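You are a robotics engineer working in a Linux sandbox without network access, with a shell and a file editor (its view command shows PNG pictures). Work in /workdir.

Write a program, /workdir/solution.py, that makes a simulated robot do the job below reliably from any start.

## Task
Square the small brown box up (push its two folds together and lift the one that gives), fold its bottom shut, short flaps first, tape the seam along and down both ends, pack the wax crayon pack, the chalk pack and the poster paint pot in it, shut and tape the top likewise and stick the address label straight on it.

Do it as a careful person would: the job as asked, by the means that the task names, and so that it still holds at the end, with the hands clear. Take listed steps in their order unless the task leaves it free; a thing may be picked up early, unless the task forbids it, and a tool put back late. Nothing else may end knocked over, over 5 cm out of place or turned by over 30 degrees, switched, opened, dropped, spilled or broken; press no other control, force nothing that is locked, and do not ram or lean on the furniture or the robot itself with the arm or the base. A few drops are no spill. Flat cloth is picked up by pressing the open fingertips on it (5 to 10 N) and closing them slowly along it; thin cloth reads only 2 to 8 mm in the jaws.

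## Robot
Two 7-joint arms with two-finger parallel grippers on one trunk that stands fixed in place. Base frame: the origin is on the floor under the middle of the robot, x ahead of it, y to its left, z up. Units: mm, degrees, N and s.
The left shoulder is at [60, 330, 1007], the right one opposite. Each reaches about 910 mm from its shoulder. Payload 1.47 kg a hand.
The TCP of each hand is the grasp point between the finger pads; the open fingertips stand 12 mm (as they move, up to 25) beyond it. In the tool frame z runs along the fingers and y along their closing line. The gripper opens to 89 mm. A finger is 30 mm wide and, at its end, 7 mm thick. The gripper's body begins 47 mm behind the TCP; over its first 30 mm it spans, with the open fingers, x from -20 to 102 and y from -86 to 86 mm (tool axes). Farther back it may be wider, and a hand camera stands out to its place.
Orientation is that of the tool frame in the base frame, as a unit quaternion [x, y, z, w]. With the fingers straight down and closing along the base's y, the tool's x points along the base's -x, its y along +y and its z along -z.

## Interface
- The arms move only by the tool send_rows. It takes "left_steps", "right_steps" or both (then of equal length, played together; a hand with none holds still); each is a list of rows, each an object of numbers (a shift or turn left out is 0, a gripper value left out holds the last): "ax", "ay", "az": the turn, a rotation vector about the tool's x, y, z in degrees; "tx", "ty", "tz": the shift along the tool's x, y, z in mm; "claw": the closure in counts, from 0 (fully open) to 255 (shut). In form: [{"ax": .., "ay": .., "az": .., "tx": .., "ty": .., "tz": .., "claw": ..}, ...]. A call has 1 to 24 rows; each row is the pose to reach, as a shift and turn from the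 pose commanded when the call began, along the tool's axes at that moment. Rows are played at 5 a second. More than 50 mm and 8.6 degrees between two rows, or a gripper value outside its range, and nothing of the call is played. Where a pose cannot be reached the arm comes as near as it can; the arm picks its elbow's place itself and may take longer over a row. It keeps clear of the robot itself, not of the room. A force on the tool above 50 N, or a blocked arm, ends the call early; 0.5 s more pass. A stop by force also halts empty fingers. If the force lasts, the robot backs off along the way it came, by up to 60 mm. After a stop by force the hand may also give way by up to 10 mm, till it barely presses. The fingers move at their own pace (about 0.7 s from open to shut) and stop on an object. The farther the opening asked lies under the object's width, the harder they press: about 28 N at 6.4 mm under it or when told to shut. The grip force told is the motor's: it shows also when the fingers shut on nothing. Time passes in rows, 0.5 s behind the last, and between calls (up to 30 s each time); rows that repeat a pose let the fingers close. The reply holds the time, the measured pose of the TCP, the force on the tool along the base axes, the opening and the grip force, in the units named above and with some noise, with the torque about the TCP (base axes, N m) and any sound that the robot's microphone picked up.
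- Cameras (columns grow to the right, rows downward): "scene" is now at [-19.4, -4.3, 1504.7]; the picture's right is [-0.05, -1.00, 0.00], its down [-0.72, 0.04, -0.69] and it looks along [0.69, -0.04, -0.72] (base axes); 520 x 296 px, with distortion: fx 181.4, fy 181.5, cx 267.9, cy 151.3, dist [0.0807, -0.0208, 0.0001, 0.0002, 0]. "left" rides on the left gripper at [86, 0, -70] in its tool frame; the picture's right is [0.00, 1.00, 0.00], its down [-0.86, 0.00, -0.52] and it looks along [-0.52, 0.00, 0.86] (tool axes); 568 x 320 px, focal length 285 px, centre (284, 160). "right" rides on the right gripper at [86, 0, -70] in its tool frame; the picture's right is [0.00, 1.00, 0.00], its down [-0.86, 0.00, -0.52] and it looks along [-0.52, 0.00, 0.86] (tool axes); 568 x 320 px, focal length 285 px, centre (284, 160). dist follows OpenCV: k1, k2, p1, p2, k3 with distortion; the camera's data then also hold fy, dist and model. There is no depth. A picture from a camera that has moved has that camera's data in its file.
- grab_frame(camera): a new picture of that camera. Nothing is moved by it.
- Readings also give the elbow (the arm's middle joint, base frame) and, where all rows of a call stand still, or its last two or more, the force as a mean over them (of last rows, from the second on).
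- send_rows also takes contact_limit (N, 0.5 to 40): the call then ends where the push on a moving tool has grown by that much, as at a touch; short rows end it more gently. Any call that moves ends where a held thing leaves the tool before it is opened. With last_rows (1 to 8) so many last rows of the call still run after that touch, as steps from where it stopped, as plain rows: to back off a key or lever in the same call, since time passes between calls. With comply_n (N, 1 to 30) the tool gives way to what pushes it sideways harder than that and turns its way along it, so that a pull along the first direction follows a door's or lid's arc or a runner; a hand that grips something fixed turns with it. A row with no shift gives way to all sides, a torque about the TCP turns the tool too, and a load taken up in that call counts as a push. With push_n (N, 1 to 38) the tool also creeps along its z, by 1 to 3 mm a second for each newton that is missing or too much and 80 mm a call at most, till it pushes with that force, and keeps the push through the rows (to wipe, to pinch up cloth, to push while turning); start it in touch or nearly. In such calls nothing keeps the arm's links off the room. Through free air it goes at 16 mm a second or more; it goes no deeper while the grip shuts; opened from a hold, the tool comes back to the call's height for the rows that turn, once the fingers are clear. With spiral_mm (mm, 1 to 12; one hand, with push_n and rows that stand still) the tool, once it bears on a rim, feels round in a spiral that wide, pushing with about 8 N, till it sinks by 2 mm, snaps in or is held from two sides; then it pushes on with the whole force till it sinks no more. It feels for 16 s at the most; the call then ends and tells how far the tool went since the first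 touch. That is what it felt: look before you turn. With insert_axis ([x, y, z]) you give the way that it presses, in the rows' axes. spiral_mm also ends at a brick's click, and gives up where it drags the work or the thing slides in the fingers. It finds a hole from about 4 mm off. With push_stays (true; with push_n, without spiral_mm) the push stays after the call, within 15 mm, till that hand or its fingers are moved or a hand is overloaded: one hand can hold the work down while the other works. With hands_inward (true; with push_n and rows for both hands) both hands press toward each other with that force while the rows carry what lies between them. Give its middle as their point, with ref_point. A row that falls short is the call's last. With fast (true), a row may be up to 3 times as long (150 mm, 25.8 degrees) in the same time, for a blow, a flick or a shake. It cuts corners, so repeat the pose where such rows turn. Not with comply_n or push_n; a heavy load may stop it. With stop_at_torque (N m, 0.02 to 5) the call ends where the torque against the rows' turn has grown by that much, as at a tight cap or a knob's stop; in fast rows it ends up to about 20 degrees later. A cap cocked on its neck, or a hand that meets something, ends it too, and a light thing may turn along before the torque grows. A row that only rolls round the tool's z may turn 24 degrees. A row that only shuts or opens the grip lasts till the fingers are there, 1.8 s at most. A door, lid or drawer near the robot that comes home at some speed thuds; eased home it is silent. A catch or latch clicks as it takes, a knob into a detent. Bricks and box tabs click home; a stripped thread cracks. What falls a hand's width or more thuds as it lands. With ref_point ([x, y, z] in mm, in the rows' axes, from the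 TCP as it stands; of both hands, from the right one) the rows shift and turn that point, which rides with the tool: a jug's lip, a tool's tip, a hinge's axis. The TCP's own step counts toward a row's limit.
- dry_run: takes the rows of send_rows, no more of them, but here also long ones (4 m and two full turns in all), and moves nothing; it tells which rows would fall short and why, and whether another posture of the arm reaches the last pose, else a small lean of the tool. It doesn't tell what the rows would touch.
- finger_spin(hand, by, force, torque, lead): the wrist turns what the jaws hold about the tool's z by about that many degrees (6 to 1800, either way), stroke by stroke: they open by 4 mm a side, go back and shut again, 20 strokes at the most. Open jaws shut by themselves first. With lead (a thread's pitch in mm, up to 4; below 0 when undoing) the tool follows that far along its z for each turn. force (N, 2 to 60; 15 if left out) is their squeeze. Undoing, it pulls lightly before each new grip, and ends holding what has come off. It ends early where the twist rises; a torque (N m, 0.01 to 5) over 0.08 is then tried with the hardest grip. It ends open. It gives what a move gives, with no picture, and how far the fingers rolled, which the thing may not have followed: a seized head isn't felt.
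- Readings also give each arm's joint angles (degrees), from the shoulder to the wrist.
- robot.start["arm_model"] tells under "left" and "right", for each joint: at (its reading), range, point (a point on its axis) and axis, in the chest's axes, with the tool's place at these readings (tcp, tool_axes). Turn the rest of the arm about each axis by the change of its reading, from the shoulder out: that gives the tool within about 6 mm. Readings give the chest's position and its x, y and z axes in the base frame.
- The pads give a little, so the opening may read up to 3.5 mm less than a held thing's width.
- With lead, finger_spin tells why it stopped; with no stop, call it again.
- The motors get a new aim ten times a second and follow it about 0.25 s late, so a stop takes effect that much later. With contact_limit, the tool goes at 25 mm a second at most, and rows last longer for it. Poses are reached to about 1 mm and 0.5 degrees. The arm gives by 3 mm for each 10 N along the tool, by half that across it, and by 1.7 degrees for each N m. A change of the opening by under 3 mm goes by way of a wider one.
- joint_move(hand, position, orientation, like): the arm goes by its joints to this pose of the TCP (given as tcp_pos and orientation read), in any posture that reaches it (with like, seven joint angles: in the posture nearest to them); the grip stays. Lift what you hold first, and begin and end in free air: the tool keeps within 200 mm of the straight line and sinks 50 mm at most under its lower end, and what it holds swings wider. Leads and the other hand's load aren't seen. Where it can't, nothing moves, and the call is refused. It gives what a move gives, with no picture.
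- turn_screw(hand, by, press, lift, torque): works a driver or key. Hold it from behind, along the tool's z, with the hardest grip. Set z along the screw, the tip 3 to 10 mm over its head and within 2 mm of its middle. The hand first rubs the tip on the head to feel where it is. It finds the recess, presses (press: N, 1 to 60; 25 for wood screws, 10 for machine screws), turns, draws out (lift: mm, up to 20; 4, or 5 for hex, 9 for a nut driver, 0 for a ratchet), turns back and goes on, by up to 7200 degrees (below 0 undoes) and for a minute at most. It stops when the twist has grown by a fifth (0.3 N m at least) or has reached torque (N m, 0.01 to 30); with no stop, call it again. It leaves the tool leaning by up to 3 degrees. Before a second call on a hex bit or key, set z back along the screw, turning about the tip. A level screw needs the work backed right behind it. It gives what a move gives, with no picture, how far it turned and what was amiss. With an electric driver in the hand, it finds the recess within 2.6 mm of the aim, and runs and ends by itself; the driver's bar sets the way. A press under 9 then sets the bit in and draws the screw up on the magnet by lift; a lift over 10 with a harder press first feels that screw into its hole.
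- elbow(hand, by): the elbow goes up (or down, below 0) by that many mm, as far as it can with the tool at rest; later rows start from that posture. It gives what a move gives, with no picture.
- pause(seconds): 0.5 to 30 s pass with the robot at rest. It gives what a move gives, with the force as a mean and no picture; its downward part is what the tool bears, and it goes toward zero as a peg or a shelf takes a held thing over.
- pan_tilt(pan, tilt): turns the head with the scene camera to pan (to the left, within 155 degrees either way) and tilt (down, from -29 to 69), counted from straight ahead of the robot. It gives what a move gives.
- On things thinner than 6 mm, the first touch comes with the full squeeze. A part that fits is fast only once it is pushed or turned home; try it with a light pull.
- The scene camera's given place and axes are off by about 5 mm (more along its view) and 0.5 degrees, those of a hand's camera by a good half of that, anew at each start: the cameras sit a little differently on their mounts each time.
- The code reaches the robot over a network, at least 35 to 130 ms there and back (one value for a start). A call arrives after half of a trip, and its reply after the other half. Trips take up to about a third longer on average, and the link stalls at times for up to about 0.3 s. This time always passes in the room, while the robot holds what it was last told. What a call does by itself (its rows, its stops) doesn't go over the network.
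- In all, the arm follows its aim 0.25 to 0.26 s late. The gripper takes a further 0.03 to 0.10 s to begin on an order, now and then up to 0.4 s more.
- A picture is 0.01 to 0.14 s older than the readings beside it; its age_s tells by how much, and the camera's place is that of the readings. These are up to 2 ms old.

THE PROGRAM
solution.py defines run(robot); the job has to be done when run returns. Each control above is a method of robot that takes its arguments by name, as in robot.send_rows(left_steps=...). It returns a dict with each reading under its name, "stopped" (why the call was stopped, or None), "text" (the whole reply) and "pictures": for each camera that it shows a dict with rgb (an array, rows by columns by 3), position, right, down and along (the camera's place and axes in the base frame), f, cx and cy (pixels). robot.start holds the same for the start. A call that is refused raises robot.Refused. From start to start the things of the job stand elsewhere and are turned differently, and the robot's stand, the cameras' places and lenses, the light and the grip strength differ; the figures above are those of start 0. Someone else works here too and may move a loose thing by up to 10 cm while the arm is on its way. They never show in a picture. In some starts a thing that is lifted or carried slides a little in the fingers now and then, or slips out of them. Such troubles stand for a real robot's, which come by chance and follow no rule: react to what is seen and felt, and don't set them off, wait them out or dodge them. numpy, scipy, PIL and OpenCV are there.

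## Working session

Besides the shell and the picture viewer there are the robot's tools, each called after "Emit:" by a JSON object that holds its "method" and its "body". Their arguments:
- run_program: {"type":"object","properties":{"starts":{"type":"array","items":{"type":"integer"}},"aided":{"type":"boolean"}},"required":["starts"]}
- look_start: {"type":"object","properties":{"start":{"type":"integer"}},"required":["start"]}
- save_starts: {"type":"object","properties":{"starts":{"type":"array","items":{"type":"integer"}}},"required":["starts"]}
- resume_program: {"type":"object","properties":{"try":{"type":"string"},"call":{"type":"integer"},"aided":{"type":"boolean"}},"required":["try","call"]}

Start 0 reads:
clock: 0.0
left_tcp_pos: [381.3, 89.9, 1078.0]
left_orientation: [0.0, 1.0, 0.0, 0.0]
left_contact_force: [0.0, 0.0, 0.4]
left_torque: [0.01, 0.02, -0.02]
left_gripper_width: 88.7
left_gripper_force: 0.0
left_joint angles: [42.2, -15.1, -4.6, 114.4, -1.2, 80.7, -142.1]
left_elbow: [42.7, 352.2, 1302.0]
right_tcp_pos: [453.4, -196.2, 1004.9]
right_orientation: [0.001, 1.0, 0.0, 0.0]
right_contact_force: [0.0, -0.1, 0.3]
right_torque: [0.03, -0.03, -0.01]
right_gripper_width: 88.9
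right_gripper_force: 0.1
right_joint angles: [97.3, -34.2, -64.2, 121.2, -31.3, 77.3, -134.8]
right_elbow: [123.5, -468.4, 1262.5]
chest position: [0.0, -0.0, 1007.1]
chest axes: [[1.0, -0.0004, 0.0], [0.0004, 1.0, 0.0], [0.0, 0.0, 1.0]]
head pan, tilt: [-2.9, 46.2]
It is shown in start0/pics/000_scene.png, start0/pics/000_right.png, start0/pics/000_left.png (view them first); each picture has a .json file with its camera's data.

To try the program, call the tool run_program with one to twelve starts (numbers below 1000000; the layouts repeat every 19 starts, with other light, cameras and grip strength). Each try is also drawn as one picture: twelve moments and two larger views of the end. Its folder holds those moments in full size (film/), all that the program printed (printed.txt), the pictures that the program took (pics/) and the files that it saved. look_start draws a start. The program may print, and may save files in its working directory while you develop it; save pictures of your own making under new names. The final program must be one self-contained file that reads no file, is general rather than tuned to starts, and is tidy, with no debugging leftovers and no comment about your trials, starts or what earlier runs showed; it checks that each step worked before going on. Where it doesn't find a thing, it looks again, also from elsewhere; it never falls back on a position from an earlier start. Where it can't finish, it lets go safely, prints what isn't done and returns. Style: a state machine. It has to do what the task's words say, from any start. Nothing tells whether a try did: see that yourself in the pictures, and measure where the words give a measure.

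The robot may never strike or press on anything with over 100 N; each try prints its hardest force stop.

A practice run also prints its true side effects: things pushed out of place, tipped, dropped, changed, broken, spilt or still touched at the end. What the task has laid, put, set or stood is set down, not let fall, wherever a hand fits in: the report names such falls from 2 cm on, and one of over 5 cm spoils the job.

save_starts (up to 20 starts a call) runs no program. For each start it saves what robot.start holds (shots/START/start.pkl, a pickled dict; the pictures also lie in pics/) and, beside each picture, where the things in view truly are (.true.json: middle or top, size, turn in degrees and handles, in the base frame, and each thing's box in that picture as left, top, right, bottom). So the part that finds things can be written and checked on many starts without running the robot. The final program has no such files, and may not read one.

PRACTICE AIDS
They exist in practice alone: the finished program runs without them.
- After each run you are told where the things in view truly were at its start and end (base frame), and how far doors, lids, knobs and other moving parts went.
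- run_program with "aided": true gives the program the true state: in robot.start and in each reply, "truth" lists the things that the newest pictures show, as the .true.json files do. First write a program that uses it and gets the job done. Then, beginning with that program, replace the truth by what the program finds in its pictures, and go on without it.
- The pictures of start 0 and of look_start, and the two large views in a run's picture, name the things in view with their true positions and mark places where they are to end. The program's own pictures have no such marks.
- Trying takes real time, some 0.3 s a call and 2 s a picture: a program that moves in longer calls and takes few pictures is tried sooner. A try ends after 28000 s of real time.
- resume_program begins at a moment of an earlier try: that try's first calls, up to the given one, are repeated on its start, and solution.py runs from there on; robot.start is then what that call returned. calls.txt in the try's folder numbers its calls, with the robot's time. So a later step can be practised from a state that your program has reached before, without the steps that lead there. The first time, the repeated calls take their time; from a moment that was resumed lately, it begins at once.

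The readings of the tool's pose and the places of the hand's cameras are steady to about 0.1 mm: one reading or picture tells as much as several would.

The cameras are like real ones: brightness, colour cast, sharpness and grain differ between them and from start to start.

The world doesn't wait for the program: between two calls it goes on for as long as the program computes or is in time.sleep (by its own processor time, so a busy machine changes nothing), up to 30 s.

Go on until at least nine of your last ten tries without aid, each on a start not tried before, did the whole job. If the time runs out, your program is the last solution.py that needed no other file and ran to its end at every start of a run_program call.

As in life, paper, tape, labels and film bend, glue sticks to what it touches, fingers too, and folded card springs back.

```bash
cd /workdir; ls -laR . | head -60; cat start0/pics/*.json; nproc; free -g; python3 -V
```

```text
.:
total 16
drwxr-xr-x  4 agent agent 4096 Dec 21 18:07 .
drwxr-xr-x 22 root  root  4096 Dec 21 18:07 ..
drwxr-xr-x  2 agent agent 4096 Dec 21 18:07 pics
drwxr-xr-x  3 agent agent 4096 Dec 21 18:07 start0

./pics:
total 8
drwxr-xr-x 2 agent agent 4096 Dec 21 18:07 .
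drwxr-xr-x 4 agent agent 4096 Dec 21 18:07 ..

./start0:
total 12
drwxr-xr-x 3 agent agent 4096 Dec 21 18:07 .
drwxr-xr-x 4 agent agent 4096 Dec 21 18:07 ..
drwxr-xr-x 2 agent agent 4096 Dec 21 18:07 pics

./start0/pics:
total 704
drwxr-xr-x 2 agent agent   4096 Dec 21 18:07 .
drwxr-xr-x 3 agent agent   4096 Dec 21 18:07 ..
-rw-r--r-- 1 agent agent    192 Jan  1  1970 000_left.json
-rw-r--r-- 1 agent agent 250609 Jan  1  1970 000_left.png
-rw-r--r-- 1 agent agent    194 Jan  1  1970 000_right.json
-rw-r--r-- 1 agent agent 235253 Jan  1  1970 000_right.png
-rw-r--r-- 1 agent agent    273 Jan  1  1970 000_scene.json
-rw-r--r-- 1 agent agent 208177 Jan  1  1970 000_scene.png
{"position": [294.6, 89.7, 1148.6], "right": [0.0016, 1.0, 0.0018], "down": [0.8558, -0.0023, 0.5173], "along": [0.5173, 0.0008, -0.8558], "f": 284.9, "cx": 284.0, "cy": 160.0, "age_s": 0.113}{"position": [367.1, -196.5, 1074.8], "right": [0.0025, 1.0, 0.0019], "down": [0.8556, -0.0031, 0.5176], "along": [0.5176, 0.0003, -0.8556], "f": 284.9, "cx": 284.0, "cy": 160.0, "age_s": 0.112}{"position": [-19.4, -4.3, 1504.7], "right": [-0.0518, -0.9987, 0.0], "down": [-0.7207, 0.0374, -0.6922], "along": [0.6913, -0.0359, -0.7217], "f": 181.4, "cx": 267.9, "cy": 151.3, "fy": 181.5, "dist": [0.0807, -0.0208, 0.0001, 0.0002, 0], "model": "radial", "age_s": 0.09}2
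               total        used        free      shared  buff/cache   available
Mem:               3           0           3           0           0           3
Swap:              0           0           0
Python 3.13.15
```

View /workdir/start0/pics/000_scene.png

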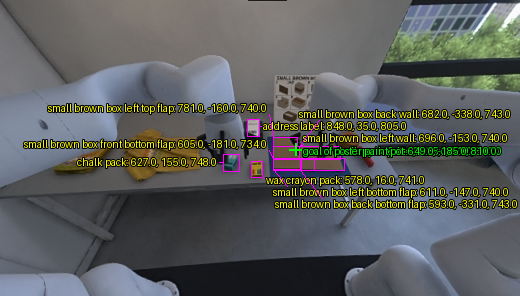

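View /workdir/start0/pics/000_right.png

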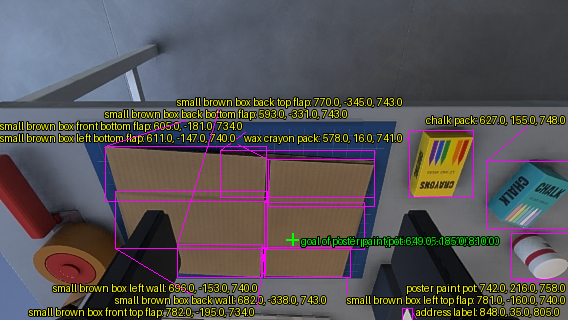

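View /workdir/start0/pics/000_left.png

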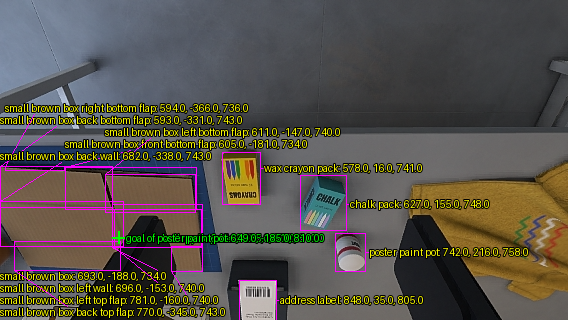

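Emit:
{"method": "save_starts", "body": {"starts": [0,1,2,3,4,5,6,7,8,9,10,11,12,13,14,15,16,17,18]}}

```text
shots/0: start.pkl, pics/000_scene.true.json, pics/000_right.true.json, pics/000_left.true.json
shots/1: start.pkl, pics/000_scene.true.json, pics/000_right.true.json, pics/000_left.true.json
shots/2: start.pkl, pics/000_scene.true.json, pics/000_right.true.json, pics/000_left.true.json
shots/3: start.pkl, pics/000_scene.true.json, pics/000_right.true.json, pics/000_left.true.json
shots/4: start.pkl, pics/000_scene.true.json, pics/000_right.true.json, pics/000_left.true.json
shots/5: start.pkl, pics/000_scene.true.json, pics/000_right.true.json, pics/000_left.true.json
shots/6: start.pkl, pics/000_scene.true.json, pics/000_right.true.json, pics/000_left.true.json
shots/7: start.pkl, pics/000_scene.true.json, pics/000_right.true.json, pics/000_left.true.json
shots/8: start.pkl, pics/000_scene.true.json, pics/000_right.true.json, pics/000_left.true.json
shots/9: start.pkl, pics/000_scene.true.json, pics/000_right.true.json, pics/000_left.true.json
shots/10: start.pkl, pics/000_scene.true.json, pics/000_right.true.json, pics/000_left.true.json
shots/11: start.pkl, pics/000_scene.true.json, pics/000_right.true.json, pics/000_left.true.json
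shots/12: start.pkl, pics/000_scene.true.json, pics/000_right.true.json, pics/000_left.true.json
shots/13: start.pkl, pics/000_scene.true.json, pics/000_right.true.json, pics/000_left.true.json
shots/14: start.pkl, pics/000_scene.true.json, pics/000_right.true.json, pics/000_left.true.json
shots/15: start.pkl, pics/000_scene.true.json, pics/000_right.true.json, pics/000_left.true.json
shots/16: start.pkl, pics/000_scene.true.json, pics/000_right.true.json, pics/000_left.true.json
shots/17: start.pkl, pics/000_scene.true.json, pics/000_right.true.json, pics/000_left.true.json
shots/18: start.pkl, pics/000_scene.true.json, pics/000_right.true.json, pics/000_left.true.json
```

Emit:
{"method": "look_start", "body": {"start": 1}}

```text
clock: 0.0
left_tcp_pos: [460.7, 43.5, 988.7]
left_orientation: [0.0, 1.0, 0.0, 0.0]
left_contact_force: [-0.1, 0.8, -0.5]
left_torque: [0.01, -0.02, 0.0]
left_gripper_width: 89.0
left_gripper_force: 0.1
left_joint angles: [23.6, 3.6, 12.2, 109.1, -0.8, 67.3, -143.9]
left_elbow: [119.0, 291.8, 1295.9]
right_tcp_pos: [492.7, -390.3, 976.4]
right_orientation: [0.001, 1.0, -0.001, 0.0]
right_contact_force: [-0.5, -0.1, 0.4]
right_torque: [0.01, 0.02, 0.02]
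right_gripper_width: 88.8
right_gripper_force: 0.0
right_joint angles: [79.4, -35.4, -73.4, 120.4, -35.3, 74.4, -159.7]
right_elbow: [79.0, -493.1, 1256.9]
chest position: [-0.2, -0.1, 1006.9]
chest axes: [[1.0, -0.0004, 0.0], [0.0004, 1.0, 0.0], [0.0, 0.0, 1.0]]
head pan, tilt: [-10.0, 48.6]
pictures: runs/002_start1/pics/000_scene.png, runs/002_start1/pics/000_right.png, runs/002_start1/pics/000_left.png
```

```bash
cd /workdir; ls shots/0 shots/0/pics; python3 - <<'E'
import pickle,json
s=pickle.load(open('shots/0/start.pkl','rb'))
for k,v in s.items():
    if k=='pictures':
        for c,p in v.items(): print(c,{a:(b if a!='rgb' else b.shape) for a,b in p.items()})
    else: print(k,':',v)
for c in ['scene','right','left']:
    print(c)
    d=json.load(open(f'shots/0/pics/000_{c}.true.json'))
    print(type(d))
    for t in (d if isinstance(d,list) else d.items()): print('  ',t)
E
pip list 2>/dev/null
```

```text
shots/0:
pics
start.pkl

shots/0/pics:
000_left.json
000_left.png
000_left.true.json
000_right.json
000_right.png
000_right.true.json
000_scene.json
000_scene.png
000_scene.true.json
stopped : None
text : clock: 0.0
left_tcp_pos: [381.3, 89.9, 1078.0]
left_orientation: [0.0, 1.0, 0.0, 0.0]
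left_contact_force: [0.0, 0.0, 0.4]
left_torque: [0.01, 0.02, -0.02]
left_gripper_width: 88.7
left_gripper_force: 0.0
left_joint angles: [42.2, -15.1, -4.6, 114.4, -1.2, 80.7, -142.1]
left_elbow: [42.7, 352.2, 1302.0]
right_tcp_pos: [453.4, -196.2, 1004.9]
right_orientation: [0.001, 1.0, 0.0, 0.0]
right_contact_force: [0.0, -0.1, 0.3]
right_torque: [0.03, -0.03, -0.01]
right_gripper_width: 88.9
right_gripper_force: 0.1
right_joint angles: [97.3, -34.2, -64.2, 121.2, -31.3, 77.3, -134.8]
right_elbow: [123.5, -468.4, 1262.5]
chest position: [0.0, -0.0, 1007.1]
chest axes: [[1.0, -0.0004, 0.0], [0.0004, 1.0, 0.0], [0.0, 0.0, 1.0]]
head pan, tilt: [-2.9, 46.2]
clock : 0.0
left_tcp_pos : [381.3, 89.9, 1078.0]
left_orientation : [0.0, 1.0, 0.0, 0.0]
left_contact_force : [0.0, 0.0, 0.4]
left_torque : [0.01, 0.02, -0.02]
left_gripper_width : 88.7
left_gripper_force : 0.0
left_joint angles : [42.2, -15.1, -4.6, 114.4, -1.2, 80.7, -142.1]
left_elbow : [42.7, 352.2, 1302.0]
right_tcp_pos : [453.4, -196.2, 1004.9]
right_orientation : [0.001, 1.0, 0.0, 0.0]
right_contact_force : [0.0, -0.1, 0.3]
right_torque : [0.03, -0.03, -0.01]
right_gripper_width : 88.9
right_gripper_force : 0.1
right_joint angles : [97.3, -34.2, -64.2, 121.2, -31.3, 77.3, -134.8]
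right_elbow : [123.5, -468.4, 1262.5]
chest position : [0.0, -0.0, 1007.1]
chest axes : [[1.0, -0.0004, 0.0], [0.0004, 1.0, 0.0], [0.0, 0.0, 1.0]]
head pan, tilt : [-2.9, 46.2]
scene {'position': array([ -19.4,   -4.3, 1504.7]), 'right': array([-0.0518, -0.9987,  0.    ]), 'down': array([-0.7207,  0.0374, -0.6922]), 'along': array([ 0.6913, -0.0359, -0.7217]), 'f': 181.4, 'cx': 267.9, 'cy': 151.3, 'fy': 181.5, 'dist': array([ 0.0807, -0.0208,  0.0001,  0.0002,  0.    ]), 'model': 'radial', 'age_s': 0.09, 'rgb': (296, 520, 3)}
right {'position': array([ 367.1, -196.5, 1074.8]), 'right': array([0.0025, 1.    , 0.0019]), 'down': array([ 0.8556, -0.0031,  0.5176]), 'along': array([ 5.176e-01,  3.000e-04, -8.556e-01]), 'f': 284.9, 'cx': 284.0, 'cy': 160.0, 'age_s': 0.112, 'rgb': (320, 568, 3)}
left {'position': array([ 294.6,   89.7, 1148.6]), 'right': array([0.0016, 1.    , 0.0018]), 'down': array([ 0.8558, -0.0023,  0.5173]), 'along': array([ 5.173e-01,  8.000e-04, -8.558e-01]), 'f': 284.9, 'cx': 284.0, 'cy': 160.0, 'age_s': 0.113, 'rgb': (320, 568, 3)}
arm_model : {'left': {'at': [42.19, -15.14, -4.64, 114.37, -1.23, 80.72, -142.12], 'range': [[-175.0, 175.0], [-116.0, 118.0], [-175.0, 175.0], [-3.0, 181.0], [-175.0, 175.0], [-95.0, 178.0], [-175.0, 175.0]], 'point': [[60.0, 330.0, 0.0], [60.0, 330.0, 0.0], [3.3, 381.4, 282.8], [43.6, 350.6, 296.5], [321.2, 136.6, 317.7], [321.2, 136.6, 317.7], [381.1, 89.9, 220.8]], 'axis': [[0.0, 0.0, -1.0], [0.6716, 0.7409, 0.0], [0.1935, -0.1754, -0.9653], [0.6115, 0.791, -0.0211], [-0.7787, 0.6063, 0.1612], [0.6144, 0.789, 0.0], [-0.0001, 0.0, 1.0]], 'slides': [False, False, False, False, False, False, False], 'tcp': [381.1, 89.9, 71.0], 'tool_axes': [[-1.0, 0.0004, -0.0001], [0.0004, 1.0, 0.0], [0.0001, 0.0, -1.0]]}, 'right': {'at':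 [97.29, -34.23, -64.24, 121.19, -31.29, 77.33, -134.8], 'range': [[-175.0, 175.0], [-116.0, 118.0], [-175.0, 175.0], [-3.0, 181.0], [-175.0, 175.0], [-95.0, 178.0], [-175.0, 175.0]], 'point': [[60.0, -330.0, 0.0], [60.0, -330.0, 0.0], [80.9, -493.5, 242.2], [125.4, -468.8, 255.1], [399.9, -250.0, 244.7], [399.9, -250.0, 244.7], [453.5, -196.1, 147.7]], 'axis': [[0.0, 0.0, 1.0], [-0.9919, -0.1268, 0.0], [0.0713, -0.558, 0.8268], [-0.5256, 0.6835, 0.5066], [0.6883, 0.6916, -0.219], [-0.7089, 0.7053, -0.0003], [0.0004, 0.0, -1.0]], 'slides': [False, False, False, False, False, False, False], 'tcp': [453.6, -196.1, -2.1], 'tool_axes': [[-1.0, 0.001, -0.0004], [0.001, 1.0, 0.0], [0.0004, 0.0, -1.0]]}}
scene
<class 'dict'>
   ('time_s', 0.0)
   ('things', [{'name': 'small brown box', 'centre': [693.0, -188.0, 734.0], 'size': [220.0, 101.0, 4.0], 'yaw': -94.0, 'tilt': 0, 'foot_top_z': [732.0, 735.0]}, {'name': 'wax crayon pack', 'centre': [578.0, 16.0, 741.0], 'size': [55.0, 95.0, 22.0], 'yaw': -89.0, 'tilt': 0, 'foot_top_z': [730.0, 752.0], 'box': [251, 161, 262, 177]}, {'name': 'small brown box inside', 'top': [649.0, -185.0, 810.0], 'size': [208.0, 138.0], 'yaw': -94.0}, {'name': 'chalk pack', 'centre': [627.0, 155.0, 748.0], 'size': [48.0, 86.0, 36.0], 'yaw': 70.0, 'tilt': 0, 'foot_top_z': [730.0, 766.0], 'box': [223, 154, 239, 171]}, {'name': 'poster paint pot', 'centre': [742.0, 216.0, 758.0], 'size': [48.0, 48.0, 56.0], 'yaw': -159.0, 'tilt': 0, 'foot_top_z': [730.0, 786.0]}, {'name': 'address label', 'centre': [848.0, 35.0, 805.0], 'size': [70.0, 164.0, 0.0], 'yaw': -92.0, 'tilt': 0, 'foot_top_z': [804.0, 806.0], 'box': [247, 119, 259, 136]}, {'name': 'small brown box front bottom flap', 'centre': [605.0, -181.0, 734.0], 'handles': [[578.0, -144.0, 734.0]], 'moves': 'turns',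 'axis': [0.08, 1.0, 0.0], 'pivot': [643.0, -184.0, 734.0], 'now': 0.0, 'shut_open': [90.0, 0.0], 'box': [273, 159, 314, 170]}, {'name': 'small brown box left bottom flap', 'centre': [611.0, -147.0, 740.0], 'handles': [[580.0, -168.0, 741.0]], 'moves': 'turns', 'axis': [-0.08, -1.0, 0.03], 'pivot': [649.0, -150.0, 740.0], 'now': 0.0, 'shut_open': [90.0, 0.0], 'box': [273, 158, 301, 169]}, {'name': 'small brown box back bottom flap', 'centre': [593.0, -331.0, 743.0], 'handles': [[561.0, -364.0, 743.0]], 'moves': 'turns', 'axis': [-0.08, -1.0, 0.0], 'pivot': [631.0, -334.0, 743.0], 'now': 0.0, 'shut_open': [90.0, 0.0], 'box': [300, 158, 344, 170]}, {'name': 'small brown box right bottom flap', 'centre': [594.0, -366.0, 736.0], 'handles': [[566.0, -340.0, 736.0]], 'moves': 'turns', 'axis': [0.08, 1.0, -0.03], 'pivot': [632.0, -369.0, 736.0], 'now': -0.0, 'shut_open': [90.0, 0.0]}, {'name': 'small brown box left wall', 'centre': [696.0, -153.0, 740.0], 'moves': 'turns', 'axis': [-1.0, 0.08, 0.0], 'pivot': [690.0, -228.0, 741.0], 'now': 2.0, 'shut_open': [90.0, 0.0], 'box': [273, 146, 299, 158]}, {'name': 'small brown box back wall', 'centre': [682.0, -338.0, 743.0], 'moves': 'turns', 'axis': [-1.0, 0.08, 0.0], 'pivot': [673.0, -447.0, 741.0], 'now': 178.0, 'shut_open': [90.0, 0.0], 'box': [299, 146, 340, 159]}, {'name': 'small brown box left top flap', 'centre': [781.0, -160.0, 740.0], 'handles': [[810.0, -162.0, 740.0]], 'moves': 'turns', 'axis': [0.08, 1.0, -0.03], 'pivot': [743.0, -157.0, 740.0], 'now': 0.0, 'shut_open': [90.0, 0.0], 'box': [273, 137, 297, 146]}, {'name': 'small brown box front top flap', 'centre': [782.0, -195.0, 734.0], 'handles': [[812.0, -198.0, 734.0]], 'moves': 'turns', 'axis': [-0.08, -1.0, 0.0], 'pivot': [744.0, -192.0, 734.0], 'now': 0.0, 'shut_open':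 [90.0, 0.0]}, {'name': 'small brown box back top flap', 'centre': [770.0, -345.0, 743.0], 'handles': [[800.0, -347.0, 743.0]], 'moves': 'turns', 'axis': [0.08, 1.0, 0.0], 'pivot': [732.0, -342.0, 743.0], 'now': 0.0, 'shut_open': [90.0, 0.0]}])
right
<class 'dict'>
   ('time_s', 0.0)
   ('things', [{'name': 'small brown box', 'centre': [693.0, -188.0, 734.0], 'size': [220.0, 101.0, 4.0], 'yaw': -94.0, 'tilt': 0, 'foot_top_z': [732.0, 735.0]}, {'name': 'wax crayon pack', 'centre': [578.0, 16.0, 741.0], 'size': [55.0, 95.0, 22.0], 'yaw': -89.0, 'tilt': 0, 'foot_top_z': [730.0, 752.0], 'box': [409, 130, 473, 197]}, {'name': 'small brown box inside', 'top': [649.0, -185.0, 810.0], 'size': [208.0, 138.0], 'yaw': -94.0}, {'name': 'chalk pack', 'centre': [627.0, 155.0, 748.0], 'size': [48.0, 86.0, 36.0], 'yaw': 70.0, 'tilt': 0, 'foot_top_z': [730.0, 766.0], 'box': [486, 161, 568, 228]}, {'name': 'poster paint pot', 'centre': [742.0, 216.0, 758.0], 'size': [48.0, 48.0, 56.0], 'yaw': -159.0, 'tilt': 0, 'foot_top_z': [730.0, 786.0], 'box': [511, 233, 568, 279]}, {'name': 'address label', 'centre': [848.0, 35.0, 805.0], 'size': [70.0, 164.0, 0.0], 'yaw': -92.0, 'tilt': 0, 'foot_top_z': [804.0, 806.0], 'box': [402, 308, 412, 320]}, {'name': 'small brown box front bottom flap', 'centre': [605.0, -181.0, 734.0], 'handles': [[578.0, -144.0, 734.0]], 'moves': 'turns', 'axis': [0.08, 1.0, 0.0], 'pivot': [643.0, -184.0, 734.0], 'now': 0.0, 'shut_open': [90.0, 0.0], 'box': [220, 150, 374, 197]}, {'name': 'small brown box left bottom flap', 'centre': [611.0, -147.0, 740.0], 'handles': [[580.0, -168.0, 741.0]], 'moves': 'turns', 'axis': [-0.08, -1.0, 0.03], 'pivot': [649.0, -150.0, 740.0], 'now': 0.0, 'shut_open': [90.0, 0.0], 'box': [268, 159, 374, 206]}, {'name': 'small brown box back bottom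 flap', 'centre': [593.0, -331.0, 743.0], 'handles': [[561.0, -364.0, 743.0]], 'moves': 'turns', 'axis': [-0.08, -1.0, 0.0], 'pivot': [631.0, -334.0, 743.0], 'now': 0.0, 'shut_open': [90.0, 0.0], 'box': [105, 146, 266, 201]}, {'name': 'small brown box right bottom flap', 'centre': [594.0, -366.0, 736.0], 'handles': [[566.0, -340.0, 736.0]], 'moves': 'turns', 'axis': [0.08, 1.0, -0.03], 'pivot': [632.0, -369.0, 736.0], 'now': -0.0, 'shut_open': [90.0, 0.0]}, {'name': 'small brown box left wall', 'centre': [696.0, -153.0, 740.0], 'moves': 'turns', 'axis': [-1.0, 0.08, 0.0], 'pivot': [690.0, -228.0, 741.0], 'now': 2.0, 'shut_open': [90.0, 0.0], 'box': [264, 202, 364, 249]}, {'name': 'small brown box back wall', 'centre': [682.0, -338.0, 743.0], 'moves': 'turns', 'axis': [-1.0, 0.08, 0.0], 'pivot': [673.0, -447.0, 741.0], 'now': 178.0, 'shut_open': [90.0, 0.0], 'box': [115, 191, 267, 248]}, {'name': 'small brown box left top flap', 'centre': [781.0, -160.0, 740.0], 'handles': [[810.0, -162.0, 740.0]], 'moves': 'turns', 'axis': [0.08, 1.0, -0.03], 'pivot': [743.0, -157.0, 740.0], 'now': 0.0, 'shut_open': [90.0, 0.0], 'box': [264, 247, 350, 277]}, {'name': 'small brown box front top flap', 'centre': [782.0, -195.0, 734.0], 'handles': [[812.0, -198.0, 734.0]], 'moves': 'turns', 'axis': [-0.08, -1.0, 0.0], 'pivot': [744.0, -192.0, 734.0], 'now': 0.0, 'shut_open': [90.0, 0.0], 'box': [261, 247, 265, 273]}, {'name': 'small brown box back top flap', 'centre': [770.0, -345.0, 743.0], 'handles': [[800.0, -347.0, 743.0]], 'moves': 'turns', 'axis': [0.08, 1.0, 0.0], 'pivot': [732.0, -342.0, 743.0], 'now': 0.0, 'shut_open': [90.0, 0.0], 'box': [177, 244, 262, 277]}])
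left
<class 'dict'>
   ('time_s', 0.0)
   ('things', [{'name': 'small brown box', 'centre': [693.0, -188.0, 734.0], 'size': [220.0, 101.0, 4.0], 'yaw': -94.0, 'tilt': 0, 'foot_top_z': [732.0, 735.0], 'box': [112, 204, 202, 247]}, {'name': 'wax crayon pack', 'centre': [578.0, 16.0, 741.0], 'size': [55.0, 95.0, 22.0], 'yaw': -89.0, 'tilt': 0, 'foot_top_z': [730.0, 752.0], 'box': [222, 152, 260, 204]}, {'name': 'small brown box inside', 'top': [649.0, -185.0, 810.0], 'size': [208.0, 138.0], 'yaw': -94.0}, {'name': 'chalk pack', 'centre': [627.0, 155.0, 748.0], 'size': [48.0, 86.0, 36.0], 'yaw': 70.0, 'tilt': 0, 'foot_top_z': [730.0, 766.0], 'box': [300, 175, 346, 230]}, {'name': 'poster paint pot', 'centre': [742.0, 216.0, 758.0], 'size': [48.0, 48.0, 56.0], 'yaw': -159.0, 'tilt': 0, 'foot_top_z': [730.0, 786.0], 'box': [335, 233, 365, 271]}, {'name': 'address label', 'centre': [848.0, 35.0, 805.0], 'size': [70.0, 164.0, 0.0], 'yaw': -92.0, 'tilt': 0, 'foot_top_z': [804.0, 806.0], 'box': [239, 280, 276, 320]}, {'name': 'small brown box front bottom flap', 'centre': [605.0, -181.0, 734.0], 'handles': [[578.0, -144.0, 734.0]], 'moves': 'turns', 'axis': [0.08, 1.0, 0.0], 'pivot': [643.0, -184.0, 734.0], 'now': 0.0, 'shut_open': [90.0, 0.0], 'box': [65, 167, 196, 209]}, {'name': 'small brown box left bottom flap', 'centre': [611.0, -147.0, 740.0], 'handles': [[580.0, -168.0, 741.0]], 'moves': 'turns', 'axis': [-0.08, -1.0, 0.03], 'pivot': [649.0, -150.0, 740.0], 'now': 0.0, 'shut_open': [90.0, 0.0], 'box': [105, 174, 195, 212]}, {'name': 'small brown box back bottom flap', 'centre': [593.0, -331.0, 743.0], 'handles': [[561.0, -364.0, 743.0]], 'moves': 'turns', 'axis': [-0.08, -1.0, 0.0], 'pivot': [631.0, -334.0, 743.0], 'now': 0.0, 'shut_open': [90.0, 0.0], 'box': [0, 166, 112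, 207]}, {'name': 'small brown box right bottom flap', 'centre': [594.0, -366.0, 736.0], 'handles': [[566.0, -340.0, 736.0]], 'moves': 'turns', 'axis': [0.08, 1.0, -0.03], 'pivot': [632.0, -369.0, 736.0], 'now': -0.0, 'shut_open': [90.0, 0.0], 'box': [5, 166, 64, 170]}, {'name': 'small brown box left wall', 'centre': [696.0, -153.0, 740.0], 'moves': 'turns', 'axis': [-1.0, 0.08, 0.0], 'pivot': [690.0, -228.0, 741.0], 'now': 2.0, 'shut_open': [90.0, 0.0], 'box': [114, 209, 201, 247]}, {'name': 'small brown box back wall', 'centre': [682.0, -338.0, 743.0], 'moves': 'turns', 'axis': [-1.0, 0.08, 0.0], 'pivot': [673.0, -447.0, 741.0], 'now': 178.0, 'shut_open': [90.0, 0.0], 'box': [0, 201, 123, 246]}, {'name': 'small brown box left top flap', 'centre': [781.0, -160.0, 740.0], 'handles': [[810.0, -162.0, 740.0]], 'moves': 'turns', 'axis': [0.08, 1.0, -0.03], 'pivot': [743.0, -157.0, 740.0], 'now': 0.0, 'shut_open': [90.0, 0.0], 'box': [171, 246, 202, 271]}, {'name': 'small brown box front top flap', 'centre': [782.0, -195.0, 734.0], 'handles': [[812.0, -198.0, 734.0]], 'moves': 'turns', 'axis': [-0.08, -1.0, 0.0], 'pivot': [744.0, -192.0, 734.0], 'now': 0.0, 'shut_open': [90.0, 0.0]}, {'name': 'small brown box back top flap', 'centre': [770.0, -345.0, 743.0], 'handles': [[800.0, -347.0, 743.0]], 'moves': 'turns', 'axis': [0.08, 1.0, 0.0], 'pivot': [732.0, -342.0, 743.0], 'now': 0.0, 'shut_open': [90.0, 0.0], 'box': [14, 241, 120, 270]}])
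```

View /workdir/runs/002_start1/pics/000_right.png

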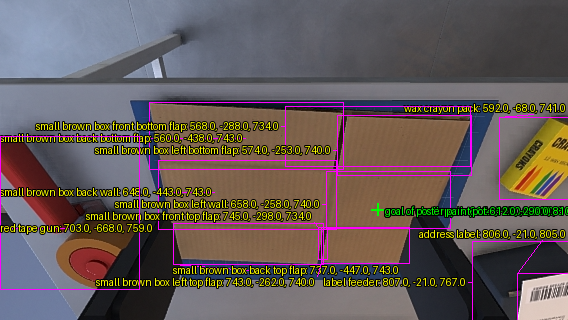

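```bash
cd /workdir; python3 - <<'E'
import pickle,json,numpy as np
from PIL import Image
for i in range(19):
    s=pickle.load(open(f'shots/{i}/start.pkl','rb'))
    T={}
    for c in ['scene','right','left']:
        for t in json.load(open(f'shots/{i}/pics/000_{c}.true.json'))['things']: T[t['name']]=t
    print('==',i,s['left_tcp_pos'],s['right_tcp_pos'],s['chest position'],s['head pan, tilt'], s['pictures']['scene']['f'],s['pictures']['left']['f'])
    for n,t in T.items():
        if 'flap' in n: continue
        if 'wall' in n:
            print('   ',n,t['pivot'],t['now']); continue
        print('   ',n,t.get('centre',t.get('top')),t.get('size'),t.get('yaw'),t.get('tilt'),t.get('foot_top_z'),{k:v for k,v in t.items() if k not in('name','centre','top','size','yaw','tilt','foot_top_z','box')})
ims=[pickle.load(open(f'shots/{i}/start.pkl','rb'))['pictures']['scene']['rgb'] for i in range(19)]
ims.append(ims[0]*0)
Image.fromarray(np.vstack([np.hstack(ims[r*4:r*4+4]) for r in range(5)])).save('all_scene.png')
E
```

```text
== 0 [381.3, 89.9, 1078.0] [453.4, -196.2, 1004.9] [0.0, -0.0, 1007.1] [-2.9, 46.2] 181.4 284.9
    small brown box [693.0, -188.0, 734.0] [220.0, 101.0, 4.0] -94.0 0 [732.0, 735.0] {}
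    wax crayon pack [578.0, 16.0, 741.0] [55.0, 95.0, 22.0] -89.0 0 [730.0, 752.0] {}
    small brown box inside [649.0, -185.0, 810.0] [208.0, 138.0] -94.0 None None {}
    chalk pack [627.0, 155.0, 748.0] [48.0, 86.0, 36.0] 70.0 0 [730.0, 766.0] {}
    poster paint pot [742.0, 216.0, 758.0] [48.0, 48.0, 56.0] -159.0 0 [730.0, 786.0] {}
    address label [848.0, 35.0, 805.0] [70.0, 164.0, 0.0] -92.0 0 [804.0, 806.0] {}
    small brown box left wall [690.0, -228.0, 741.0] 2.0
    small brown box back wall [673.0, -447.0, 741.0] 178.0
== 1 [460.7, 43.5, 988.7] [492.7, -390.3, 976.4] [-0.2, -0.1, 1006.9] [-10.0, 48.6] 183.3 284.9
    small brown box [656.0, -293.0, 734.0] [220.0, 101.0, 4.0] -93.0 0 [732.0, 735.0] {}
    wax crayon pack [592.0, -68.0, 741.0] [55.0, 95.0, 22.0] 75.0 0 [730.0, 752.0] {}
    small brown box inside [612.0, -290.0, 810.0] [208.0, 138.0] -93.0 None None {}
    chalk pack [578.0, 50.0, 748.0] [48.0, 86.0, 36.0] -8.0 0 [730.0, 766.0] {}
    poster paint pot [554.0, 138.0, 758.0] [48.0, 48.0, 56.0] -7.0 0 [730.0, 786.0] {}
    address label [806.0, -21.0, 805.0] [70.0, 164.0, 0.0] -72.0 0 [804.0, 806.0] {}
    small brown box back wall [642.0, -552.0, 741.0] 178.0
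    small brown box left wall [654.0, -333.0, 741.0] 2.0
    red tape gun [703.0, -668.0, 759.0] [307.0, 125.0, 58.0] 11.0 0 [730.0, 788.0] {'handles': [[614.0, -703.0, 759.0]]}
    label feeder [807.0, -21.0, 767.0] [120.0, 118.0, 75.0] -72.0 0 [730.0, 805.0] {}
== 2 [429.2, 172.8, 1008.5] [410.0, -215.0, 1060.8] [0.0, -0.0, 1007.1] [-9.0, 49.2] 190.6 284.9
    small brown box [696.0, -184.0, 734.0] [220.0, 101.0, 4.0] -85.0 0 [732.0, 735.0] {}
    wax crayon pack [560.0, -35.0, 742.0] [55.0, 95.0, 22.0] 94.0 3 [730.0, 755.0] {}
    small brown box inside [652.0, -188.0, 810.0] [208.0, 138.0] -85.0 None None {}
    chalk pack [580.0, 71.0, 748.0] [48.0, 86.0, 36.0] 134.0 0 [730.0, 766.0] {}
    poster paint pot [569.0, 198.0, 758.0] [48.0, 48.0, 56.0] -113.0 0 [730.0, 786.0] {}
    address label [858.0, 16.0, 805.0] [70.0, 164.0, 0.0] -108.0 0 [804.0, 806.0] {}
    small brown box left wall [700.0, -224.0, 741.0] 2.0
== 3 [431.7, 167.3, 1023.5] [451.9, -233.1, 982.9] [-0.0, 0.2, 1007.0] [2.0, 45.9] 212.9 284.9
    small brown box [642.0, -189.0, 734.0] [220.0, 101.0, 4.0] -89.0 0 [732.0, 735.0] {}
    wax crayon pack [640.0, 253.0, 741.0] [55.0, 95.0, 22.0] 77.0 0 [730.0, 752.0] {}
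    small brown box inside [598.0, -190.0, 810.0] [208.0, 138.0] -89.0 None None {}
    chalk pack [619.0, 123.0, 748.0] [48.0, 86.0, 36.0] -59.0 0 [730.0, 766.0] {}
    poster paint pot [714.0, -24.0, 758.0] [48.0, 48.0, 56.0] 130.0 0 [730.0, 786.0] {}
    address label [843.0, 58.0, 805.0] [70.0, 164.0, 0.0] -90.0 0 [804.0, 806.0] {}
    small brown box left wall [643.0, -229.0, 741.0] 2.0
    small brown box back wall [647.0, -449.0, 741.0] 178.0
== 4 [401.4, 539.6, 1054.9] [490.3, -359.6, 1009.8] [-0.2, 0.0, 1007.1] [-2.8, 48.2] 175.5 284.9
    wax crayon pack [555.0, 53.0, 741.0] [55.0, 95.0, 22.0] 115.0 0 [730.0, 752.0] {}
    small brown box inside [605.0, -299.0, 810.0] [208.0, 138.0] -59.0 None None {}
    chalk pack [743.0, 209.0, 748.0] [48.0, 86.0, 36.0] -41.0 0 [730.0, 766.0] {}
    poster paint pot [639.0, -38.0, 758.0] [48.0, 48.0, 56.0] -5.0 0 [730.0, 786.0] {}
    address label [685.0, 70.0, 805.0] [70.0, 164.0, 0.0] -91.0 0 [804.0, 806.0] {}
    small brown box left wall [664.0, -310.0, 741.0] 2.0
    small brown box back wall [778.0, -498.0, 741.0] 178.0
    red tape gun [706.0, -617.0, 759.0] [307.0, 125.0, 58.0] 0.0 0 [730.0, 788.0] {'handles': [[613.0, -634.0, 759.0]]}
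== 5 [460.8, 655.2, 1036.1] [428.2, -175.7, 1074.9] [0.2, 0.1, 1007.2] [-8.2, 46.9] 229.5 284.9
    wax crayon pack [602.0, 27.0, 741.0] [55.0, 95.0, 22.0] 25.0 0 [730.0, 752.0] {}
    small brown box inside [676.0, -171.0, 810.0] [208.0, 138.0] -122.0 None None {}
    chalk pack [625.0, 203.0, 748.0] [48.0, 86.0, 36.0] -165.0 0 [730.0, 766.0] {}
    poster paint pot [777.0, 191.0, 758.0] [48.0, 48.0, 56.0] -68.0 0 [730.0, 786.0] {}
    address label [797.0, 54.0, 805.0] [70.0, 164.0, 0.0] -80.0 0 [804.0, 806.0] {}
    small yellow t-shirt [731.0, 560.0, 737.0] None None None None {'corners': [[599.0, 318.0, 732.0], [845.0, 358.0, 736.0], [890.0, 730.0, 742.0], [533.0, 587.0, 749.0]], 'top_z': 761.0}
    small brown box back wall [577.0, -415.0, 741.0] 178.0
== 6 [519.1, 179.4, 976.1] [411.4, -211.8, 1042.0] [0.1, 0.1, 1007.0] [-10.0, 50.7] 191.5 284.9
    small brown box [650.0, -237.0, 734.0] [220.0, 101.0, 4.0] -88.0 0 [732.0, 735.0] {}
    wax crayon pack [640.0, 20.0, 741.0] [55.0, 95.0, 22.0] -79.0 0 [730.0, 752.0] {}
    small brown box inside [605.0, -238.0, 810.0] [208.0, 138.0] -88.0 None None {}
    chalk pack [605.0, 132.0, 748.0] [48.0, 86.0, 36.0] -140.0 0 [730.0, 766.0] {}
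    poster paint pot [592.0, 230.0, 758.0] [48.0, 48.0, 56.0] -124.0 0 [730.0, 786.0] {}
    address label [803.0, 42.0, 805.0] [70.0, 164.0, 0.0] -78.0 0 [804.0, 806.0] {}
    label feeder [804.0, 43.0, 767.0] [120.0, 118.0, 75.0] -78.0 0 [730.0, 805.0] {}
    small brown box left wall [651.0, -277.0, 741.0] 2.0
    small brown box back wall [659.0, -497.0, 741.0] 178.0
== 7 [438.7, 147.7, 1009.1] [420.3, -193.3, 1066.4] [-0.1, 0.1, 1007.0] [-8.6, 47.2] 211.1 284.9
    small brown box [664.0, -192.0, 734.0] [220.0, 101.0, 4.0] -80.0 0 [732.0, 735.0] {}
    wax crayon pack [692.0, 10.0, 741.0] [55.0, 95.0, 22.0] -84.0 0 [730.0, 752.0] {}
    small brown box inside [620.0, -199.0, 810.0] [208.0, 138.0] -80.0 None None {}
    chalk pack [654.0, 100.0, 748.0] [48.0, 86.0, 36.0] 76.0 0 [730.0, 766.0] {}
    poster paint pot [763.0, 204.0, 758.0] [48.0, 48.0, 56.0] 111.0 0 [730.0, 786.0] {}
    address label [875.0, 45.0, 805.0] [70.0, 164.0, 0.0] -94.0 0 [804.0, 806.0] {}
    small brown box left wall [671.0, -231.0, 741.0] 2.0
    small brown box back wall [709.0, -447.0, 741.0] 178.0
== 8 [445.5, 125.3, 1058.2] [395.9, -240.0, 1063.5] [0.1, -0.0, 1006.9] [3.7, 39.2] 205.5 284.9
    small brown box [676.0, -198.0, 734.0] [220.0, 101.0, 4.0] -99.0 0 [732.0, 735.0] {}
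    wax crayon pack [585.0, 63.0, 741.0] [55.0, 95.0, 22.0] 53.0 0 [730.0, 752.0] {}
    small brown box inside [632.0, -191.0, 810.0] [208.0, 138.0] -99.0 None None {}
    chalk pack [708.0, 87.0, 748.0] [48.0, 86.0, 36.0] 180.0 0 [730.0, 766.0] {}
    poster paint pot [683.0, 223.0, 758.0] [48.0, 48.0, 56.0] 171.0 0 [730.0, 786.0] {}
    address label [838.0, 50.0, 805.0] [70.0, 164.0, 0.0] -92.0 0 [804.0, 806.0] {}
    small brown box back wall [635.0, -455.0, 741.0] 178.0
    small brown box left wall [670.0, -238.0, 741.0] 2.0
== 9 [391.0, 26.7, 1049.5] [478.0, -433.4, 1020.7] [-0.1, 0.2, 1007.2] [-14.9, 49.1] 236.8 284.9
    wax crayon pack [599.0, -77.0, 741.0] [55.0, 95.0, 22.0] -131.0 0 [730.0, 752.0] {}
    small brown box inside [599.0, -285.0, 810.0] [208.0, 138.0] -103.0 None None {}
    chalk pack [576.0, 17.0, 748.0] [48.0, 86.0, 36.0] -90.0 0 [730.0, 766.0] {}
    poster paint pot [671.0, 133.0, 758.0] [48.0, 48.0, 56.0] 75.0 0 [730.0, 786.0] {}
    address label [847.0, -72.0, 805.0] [70.0, 164.0, 0.0] -122.0 0 [804.0, 806.0] {}
    small brown box back wall [583.0, -548.0, 741.0] 178.0
    small brown box left wall [634.0, -334.0, 741.0] 2.0
== 10 [490.4, 211.0, 982.4] [536.3, -227.0, 985.4] [0.0, 0.1, 1007.0] [-15.8, 40.5] 200.9 284.9
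    small brown box [673.0, -185.0, 734.0] [220.0, 101.0, 4.0] -90.0 0 [732.0, 735.0] {}
    wax crayon pack [663.0, 132.0, 741.0] [55.0, 95.0, 22.0] -177.0 0 [730.0, 752.0] {}
    small brown box inside [628.0, -185.0, 810.0] [208.0, 138.0] -90.0 None None {}
    chalk pack [573.0, 219.0, 748.0] [48.0, 86.0, 36.0] -21.0 0 [730.0, 766.0] {}
    poster paint pot [577.0, 93.0, 758.0] [48.0, 48.0, 56.0] -10.0 0 [730.0, 786.0] {}
    address label [803.0, 40.0, 805.0] [70.0, 164.0, 0.0] -90.0 0 [804.0, 806.0] {}
    small brown box left wall [673.0, -225.0, 741.0] 2.0
    small brown box back wall [673.0, -445.0, 741.0] 178.0
    label feeder [804.0, 40.0, 767.0] [120.0, 118.0, 75.0] -90.0 0 [730.0, 805.0] {}
    red tape gun [707.0, -551.0, 759.0] [307.0, 125.0, 58.0] 10.0 0 [730.0, 788.0] {'handles': [[618.0, -585.0, 759.0]]}
== 11 [496.8, 605.6, 981.2] [386.0, -255.6, 1053.0] [-0.0, 0.0, 1007.0] [-14.6, 43.8] 206.2 284.9
    wax crayon pack [596.0, -10.0, 741.0] [55.0, 95.0, 22.0] -16.0 0 [730.0, 752.0] {}
    small brown box inside [585.0, -286.0, 810.0] [208.0, 138.0] -90.0 None None {}
    chalk pack [814.0, 188.0, 748.0] [48.0, 86.0, 36.0] 86.0 0 [730.0, 766.0] {}
    poster paint pot [598.0, 110.0, 758.0] [48.0, 48.0, 56.0] 116.0 0 [730.0, 786.0] {}
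    address label [784.0, 43.0, 805.0] [70.0, 164.0, 0.0] -103.0 0 [804.0, 806.0] {}
    small yellow t-shirt [731.0, 510.0, 737.0] None None None None {'corners': [[599.0, 268.0, 732.0], [845.0, 308.0, 736.0], [890.0, 680.0, 742.0], [533.0, 537.0, 749.0]], 'top_z': 761.0}
    small brown box left wall [630.0, -326.0, 741.0] 2.0
    folded yellow t-shirt [720.0, 870.0, 740.0] [189.0, 229.0, 21.0] -91.0 0 [728.0, 752.0] {}
    small brown box back wall [630.0, -546.0, 741.0] 178.0
== 12 [415.0, 205.0, 1075.2] [434.2, -236.9, 1077.6] [-0.0, -0.2, 1007.0] [-2.3, 47.9] 237.4 284.9
    small brown box [660.0, -141.0, 734.0] [220.0, 101.0, 4.0] -93.0 0 [732.0, 735.0] {}
    wax crayon pack [598.0, 72.0, 741.0] [55.0, 95.0, 22.0] -107.0 0 [730.0, 752.0] {}
    small brown box inside [616.0, -139.0, 810.0] [208.0, 138.0] -93.0 None None {}
    chalk pack [630.0, 157.0, 748.0] [48.0, 86.0, 36.0] -91.0 0 [730.0, 766.0] {}
    poster paint pot [747.0, 219.0, 758.0] [48.0, 48.0, 56.0] 57.0 0 [730.0, 786.0] {}
    address label [774.0, 92.0, 805.0] [70.0, 164.0, 0.0] -84.0 0 [804.0, 806.0] {}
    small brown box back wall [646.0, -401.0, 741.0] 178.0
    small brown box left wall [658.0, -181.0, 741.0] 2.0
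== 13 [453.6, 91.2, 1048.0] [427.8, -264.0, 1031.8] [-0.1, 0.1, 1007.0] [-2.0, 45.1] 218.1 284.9
    small brown box [660.0, -202.0, 734.0] [220.0, 101.0, 4.0] -88.0 0 [732.0, 735.0] {}
    wax crayon pack [671.0, -2.0, 741.0] [55.0, 95.0, 22.0] 104.0 0 [730.0, 752.0] {}
    small brown box inside [615.0, -203.0, 810.0] [208.0, 138.0] -88.0 None None {}
    chalk pack [711.0, 86.0, 748.0] [48.0, 86.0, 36.0] -102.0 0 [730.0, 766.0] {}
    poster paint pot [874.0, 241.0, 758.0] [48.0, 48.0, 56.0] -100.0 0 [730.0, 786.0] {}
    address label [845.0, 47.0, 805.0] [70.0, 164.0, 0.0] -102.0 0 [804.0, 806.0] {}
    small brown box left wall [661.0, -242.0, 741.0] 2.0
    small brown box back wall [670.0, -461.0, 741.0] 178.0
== 14 [504.5, 592.5, 987.2] [429.8, -317.0, 1061.5] [-0.0, -0.1, 1007.0] [-13.7, 50.5] 215.0 284.9
    wax crayon pack [569.0, -52.0, 741.0] [55.0, 95.0, 22.0] 108.0 0 [730.0, 752.0] {}
    small brown box inside [564.0, -268.0, 810.0] [208.0, 138.0] -81.0 None None {}
    chalk pack [553.0, 38.0, 748.0] [48.0, 86.0, 36.0] 103.0 0 [730.0, 766.0] {}
    poster paint pot [732.0, 137.0, 758.0] [48.0, 48.0, 56.0] 39.0 0 [730.0, 786.0] {}
    address label [711.0, -1.0, 805.0] [70.0, 164.0, 0.0] -94.0 0 [804.0, 806.0] {}
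    small yellow t-shirt [731.0, 510.0, 737.0] None None None None {'corners': [[599.0, 268.0, 732.0], [845.0, 308.0, 736.0], [890.0, 680.0, 742.0], [533.0, 537.0, 749.0]], 'top_z': 761.0}
    small brown box left wall [614.0, -300.0, 741.0] 2.0
    small brown box back wall [650.0, -517.0, 741.0] 178.0
    folded yellow t-shirt [720.0, 870.0, 740.0] [189.0, 229.0, 21.0] -91.0 0 [728.0, 752.0] {}
== 15 [462.6, 267.1, 991.3] [433.2, -163.1, 1031.9] [0.2, 0.0, 1007.0] [4.7, 46.6] 203.9 284.9
    small brown box [661.0, -113.0, 734.0] [220.0, 101.0, 4.0] -86.0 0 [732.0, 735.0] {}
    wax crayon pack [584.0, 279.0, 741.0] [55.0, 95.0, 22.0] -85.0 0 [730.0, 752.0] {}
    small brown box inside [616.0, -116.0, 810.0] [208.0, 138.0] -86.0 None None {}
    chalk pack [609.0, 133.0, 748.0] [48.0, 86.0, 36.0] 157.0 0 [730.0, 766.0] {}
    poster paint pot [708.0, 299.0, 758.0] [48.0, 48.0, 56.0] -108.0 0 [730.0, 786.0] {}
    address label [796.0, 143.0, 805.0] [70.0, 164.0, 0.0] -79.0 0 [804.0, 806.0] {}
    small brown box left wall [663.0, -153.0, 741.0] 2.0
    small brown box back wall [677.0, -372.0, 741.0] 178.0
    label feeder [797.0, 143.0, 767.0] [120.0, 118.0, 75.0] -79.0 0 [730.0, 805.0] {}
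== 16 [442.0, 136.5, 980.4] [408.6, -217.5, 1074.3] [-0.2, 0.1, 1006.8] [-2.4, 46.6] 184.3 284.9
    small brown box [673.0, -185.0, 734.0] [220.0, 101.0, 4.0] -90.0 0 [732.0, 735.0] {}
    wax crayon pack [598.0, 2.0, 741.0] [55.0, 95.0, 22.0] -87.0 0 [730.0, 752.0] {}
    small brown box inside [628.0, -185.0, 810.0] [208.0, 138.0] -90.0 None None {}
    chalk pack [593.0, 90.0, 748.0] [48.0, 86.0, 36.0] -94.0 0 [730.0, 766.0] {}
    poster paint pot [687.0, 173.0, 758.0] [48.0, 48.0, 56.0] -54.0 0 [730.0, 786.0] {}
    address label [803.0, 40.0, 805.0] [70.0, 164.0, 0.0] -90.0 0 [804.0, 806.0] {}
    small brown box left wall [673.0, -225.0, 741.0] 2.0
    label feeder [804.0, 40.0, 767.0] [120.0, 118.0, 75.0] -90.0 0 [730.0, 805.0] {}
    small brown box back wall [673.0, -445.0, 741.0] 178.0
== 17 [462.1, 25.3, 1012.7] [446.8, -291.7, 1044.4] [-0.0, -0.0, 1007.0] [-10.4, 46.8] 183.7 284.9
    small brown box [617.0, -324.0, 734.0] [220.0, 101.0, 4.0] -89.0 0 [732.0, 735.0] {}
    wax crayon pack [626.0, -103.0, 741.0] [55.0, 95.0, 22.0] -88.0 0 [730.0, 752.0] {}
    small brown box inside [572.0, -325.0, 810.0] [208.0, 138.0] -89.0 None None {}
    chalk pack [595.0, -4.0, 748.0] [48.0, 86.0, 36.0] 179.0 0 [730.0, 766.0] {}
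    poster paint pot [692.0, 190.0, 758.0] [48.0, 48.0, 56.0] -85.0 0 [730.0, 786.0] {}
    address label [842.0, -54.0, 805.0] [70.0, 164.0, 0.0] -101.0 0 [804.0, 806.0] {}
    small brown box left wall [618.0, -364.0, 741.0] 2.0
    small brown box back wall [623.0, -584.0, 741.0] 178.0
== 18 [478.6, 631.9, 1009.2] [541.0, -308.9, 1001.4] [-0.1, 0.2, 1006.9] [-5.9, 46.2] 232.4 284.9
    wax crayon pack [641.0, 18.0, 741.0] [55.0, 95.0, 22.0] 108.0 0 [730.0, 752.0] {}
    small brown box inside [611.0, -219.0, 810.0] [208.0, 138.0] -94.0 None None {}
    chalk pack [621.0, 142.0, 748.0] [48.0, 86.0, 36.0] 13.0 0 [730.0, 766.0] {}
    poster paint pot [755.0, 158.0, 758.0] [48.0, 48.0, 56.0] 174.0 0 [730.0, 786.0] {}
    address label [819.0, 34.0, 805.0] [70.0, 164.0, 0.0] -110.0 0 [804.0, 806.0] {}
    small brown box back wall [638.0, -482.0, 741.0] 178.0
    small brown box left wall [653.0, -262.0, 741.0] 2.0
    small yellow t-shirt [731.0, 560.0, 737.0] None None None None {'corners': [[599.0, 319.0, 732.0], [845.0, 359.0, 736.0], [890.0, 731.0, 742.0], [532.0, 587.0, 749.0]], 'top_z': 761.0}
    red tape gun [697.0, -578.0, 759.0] [307.0, 125.0, 58.0] 10.0 0 [730.0, 788.0] {'handles': [[608.0, -611.0, 759.0]]}
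    folded yellow t-shirt [721.0, 917.0, 761.0] [189.0, 229.0, 21.0] -89.0 0 [751.0, 772.0] {}
```

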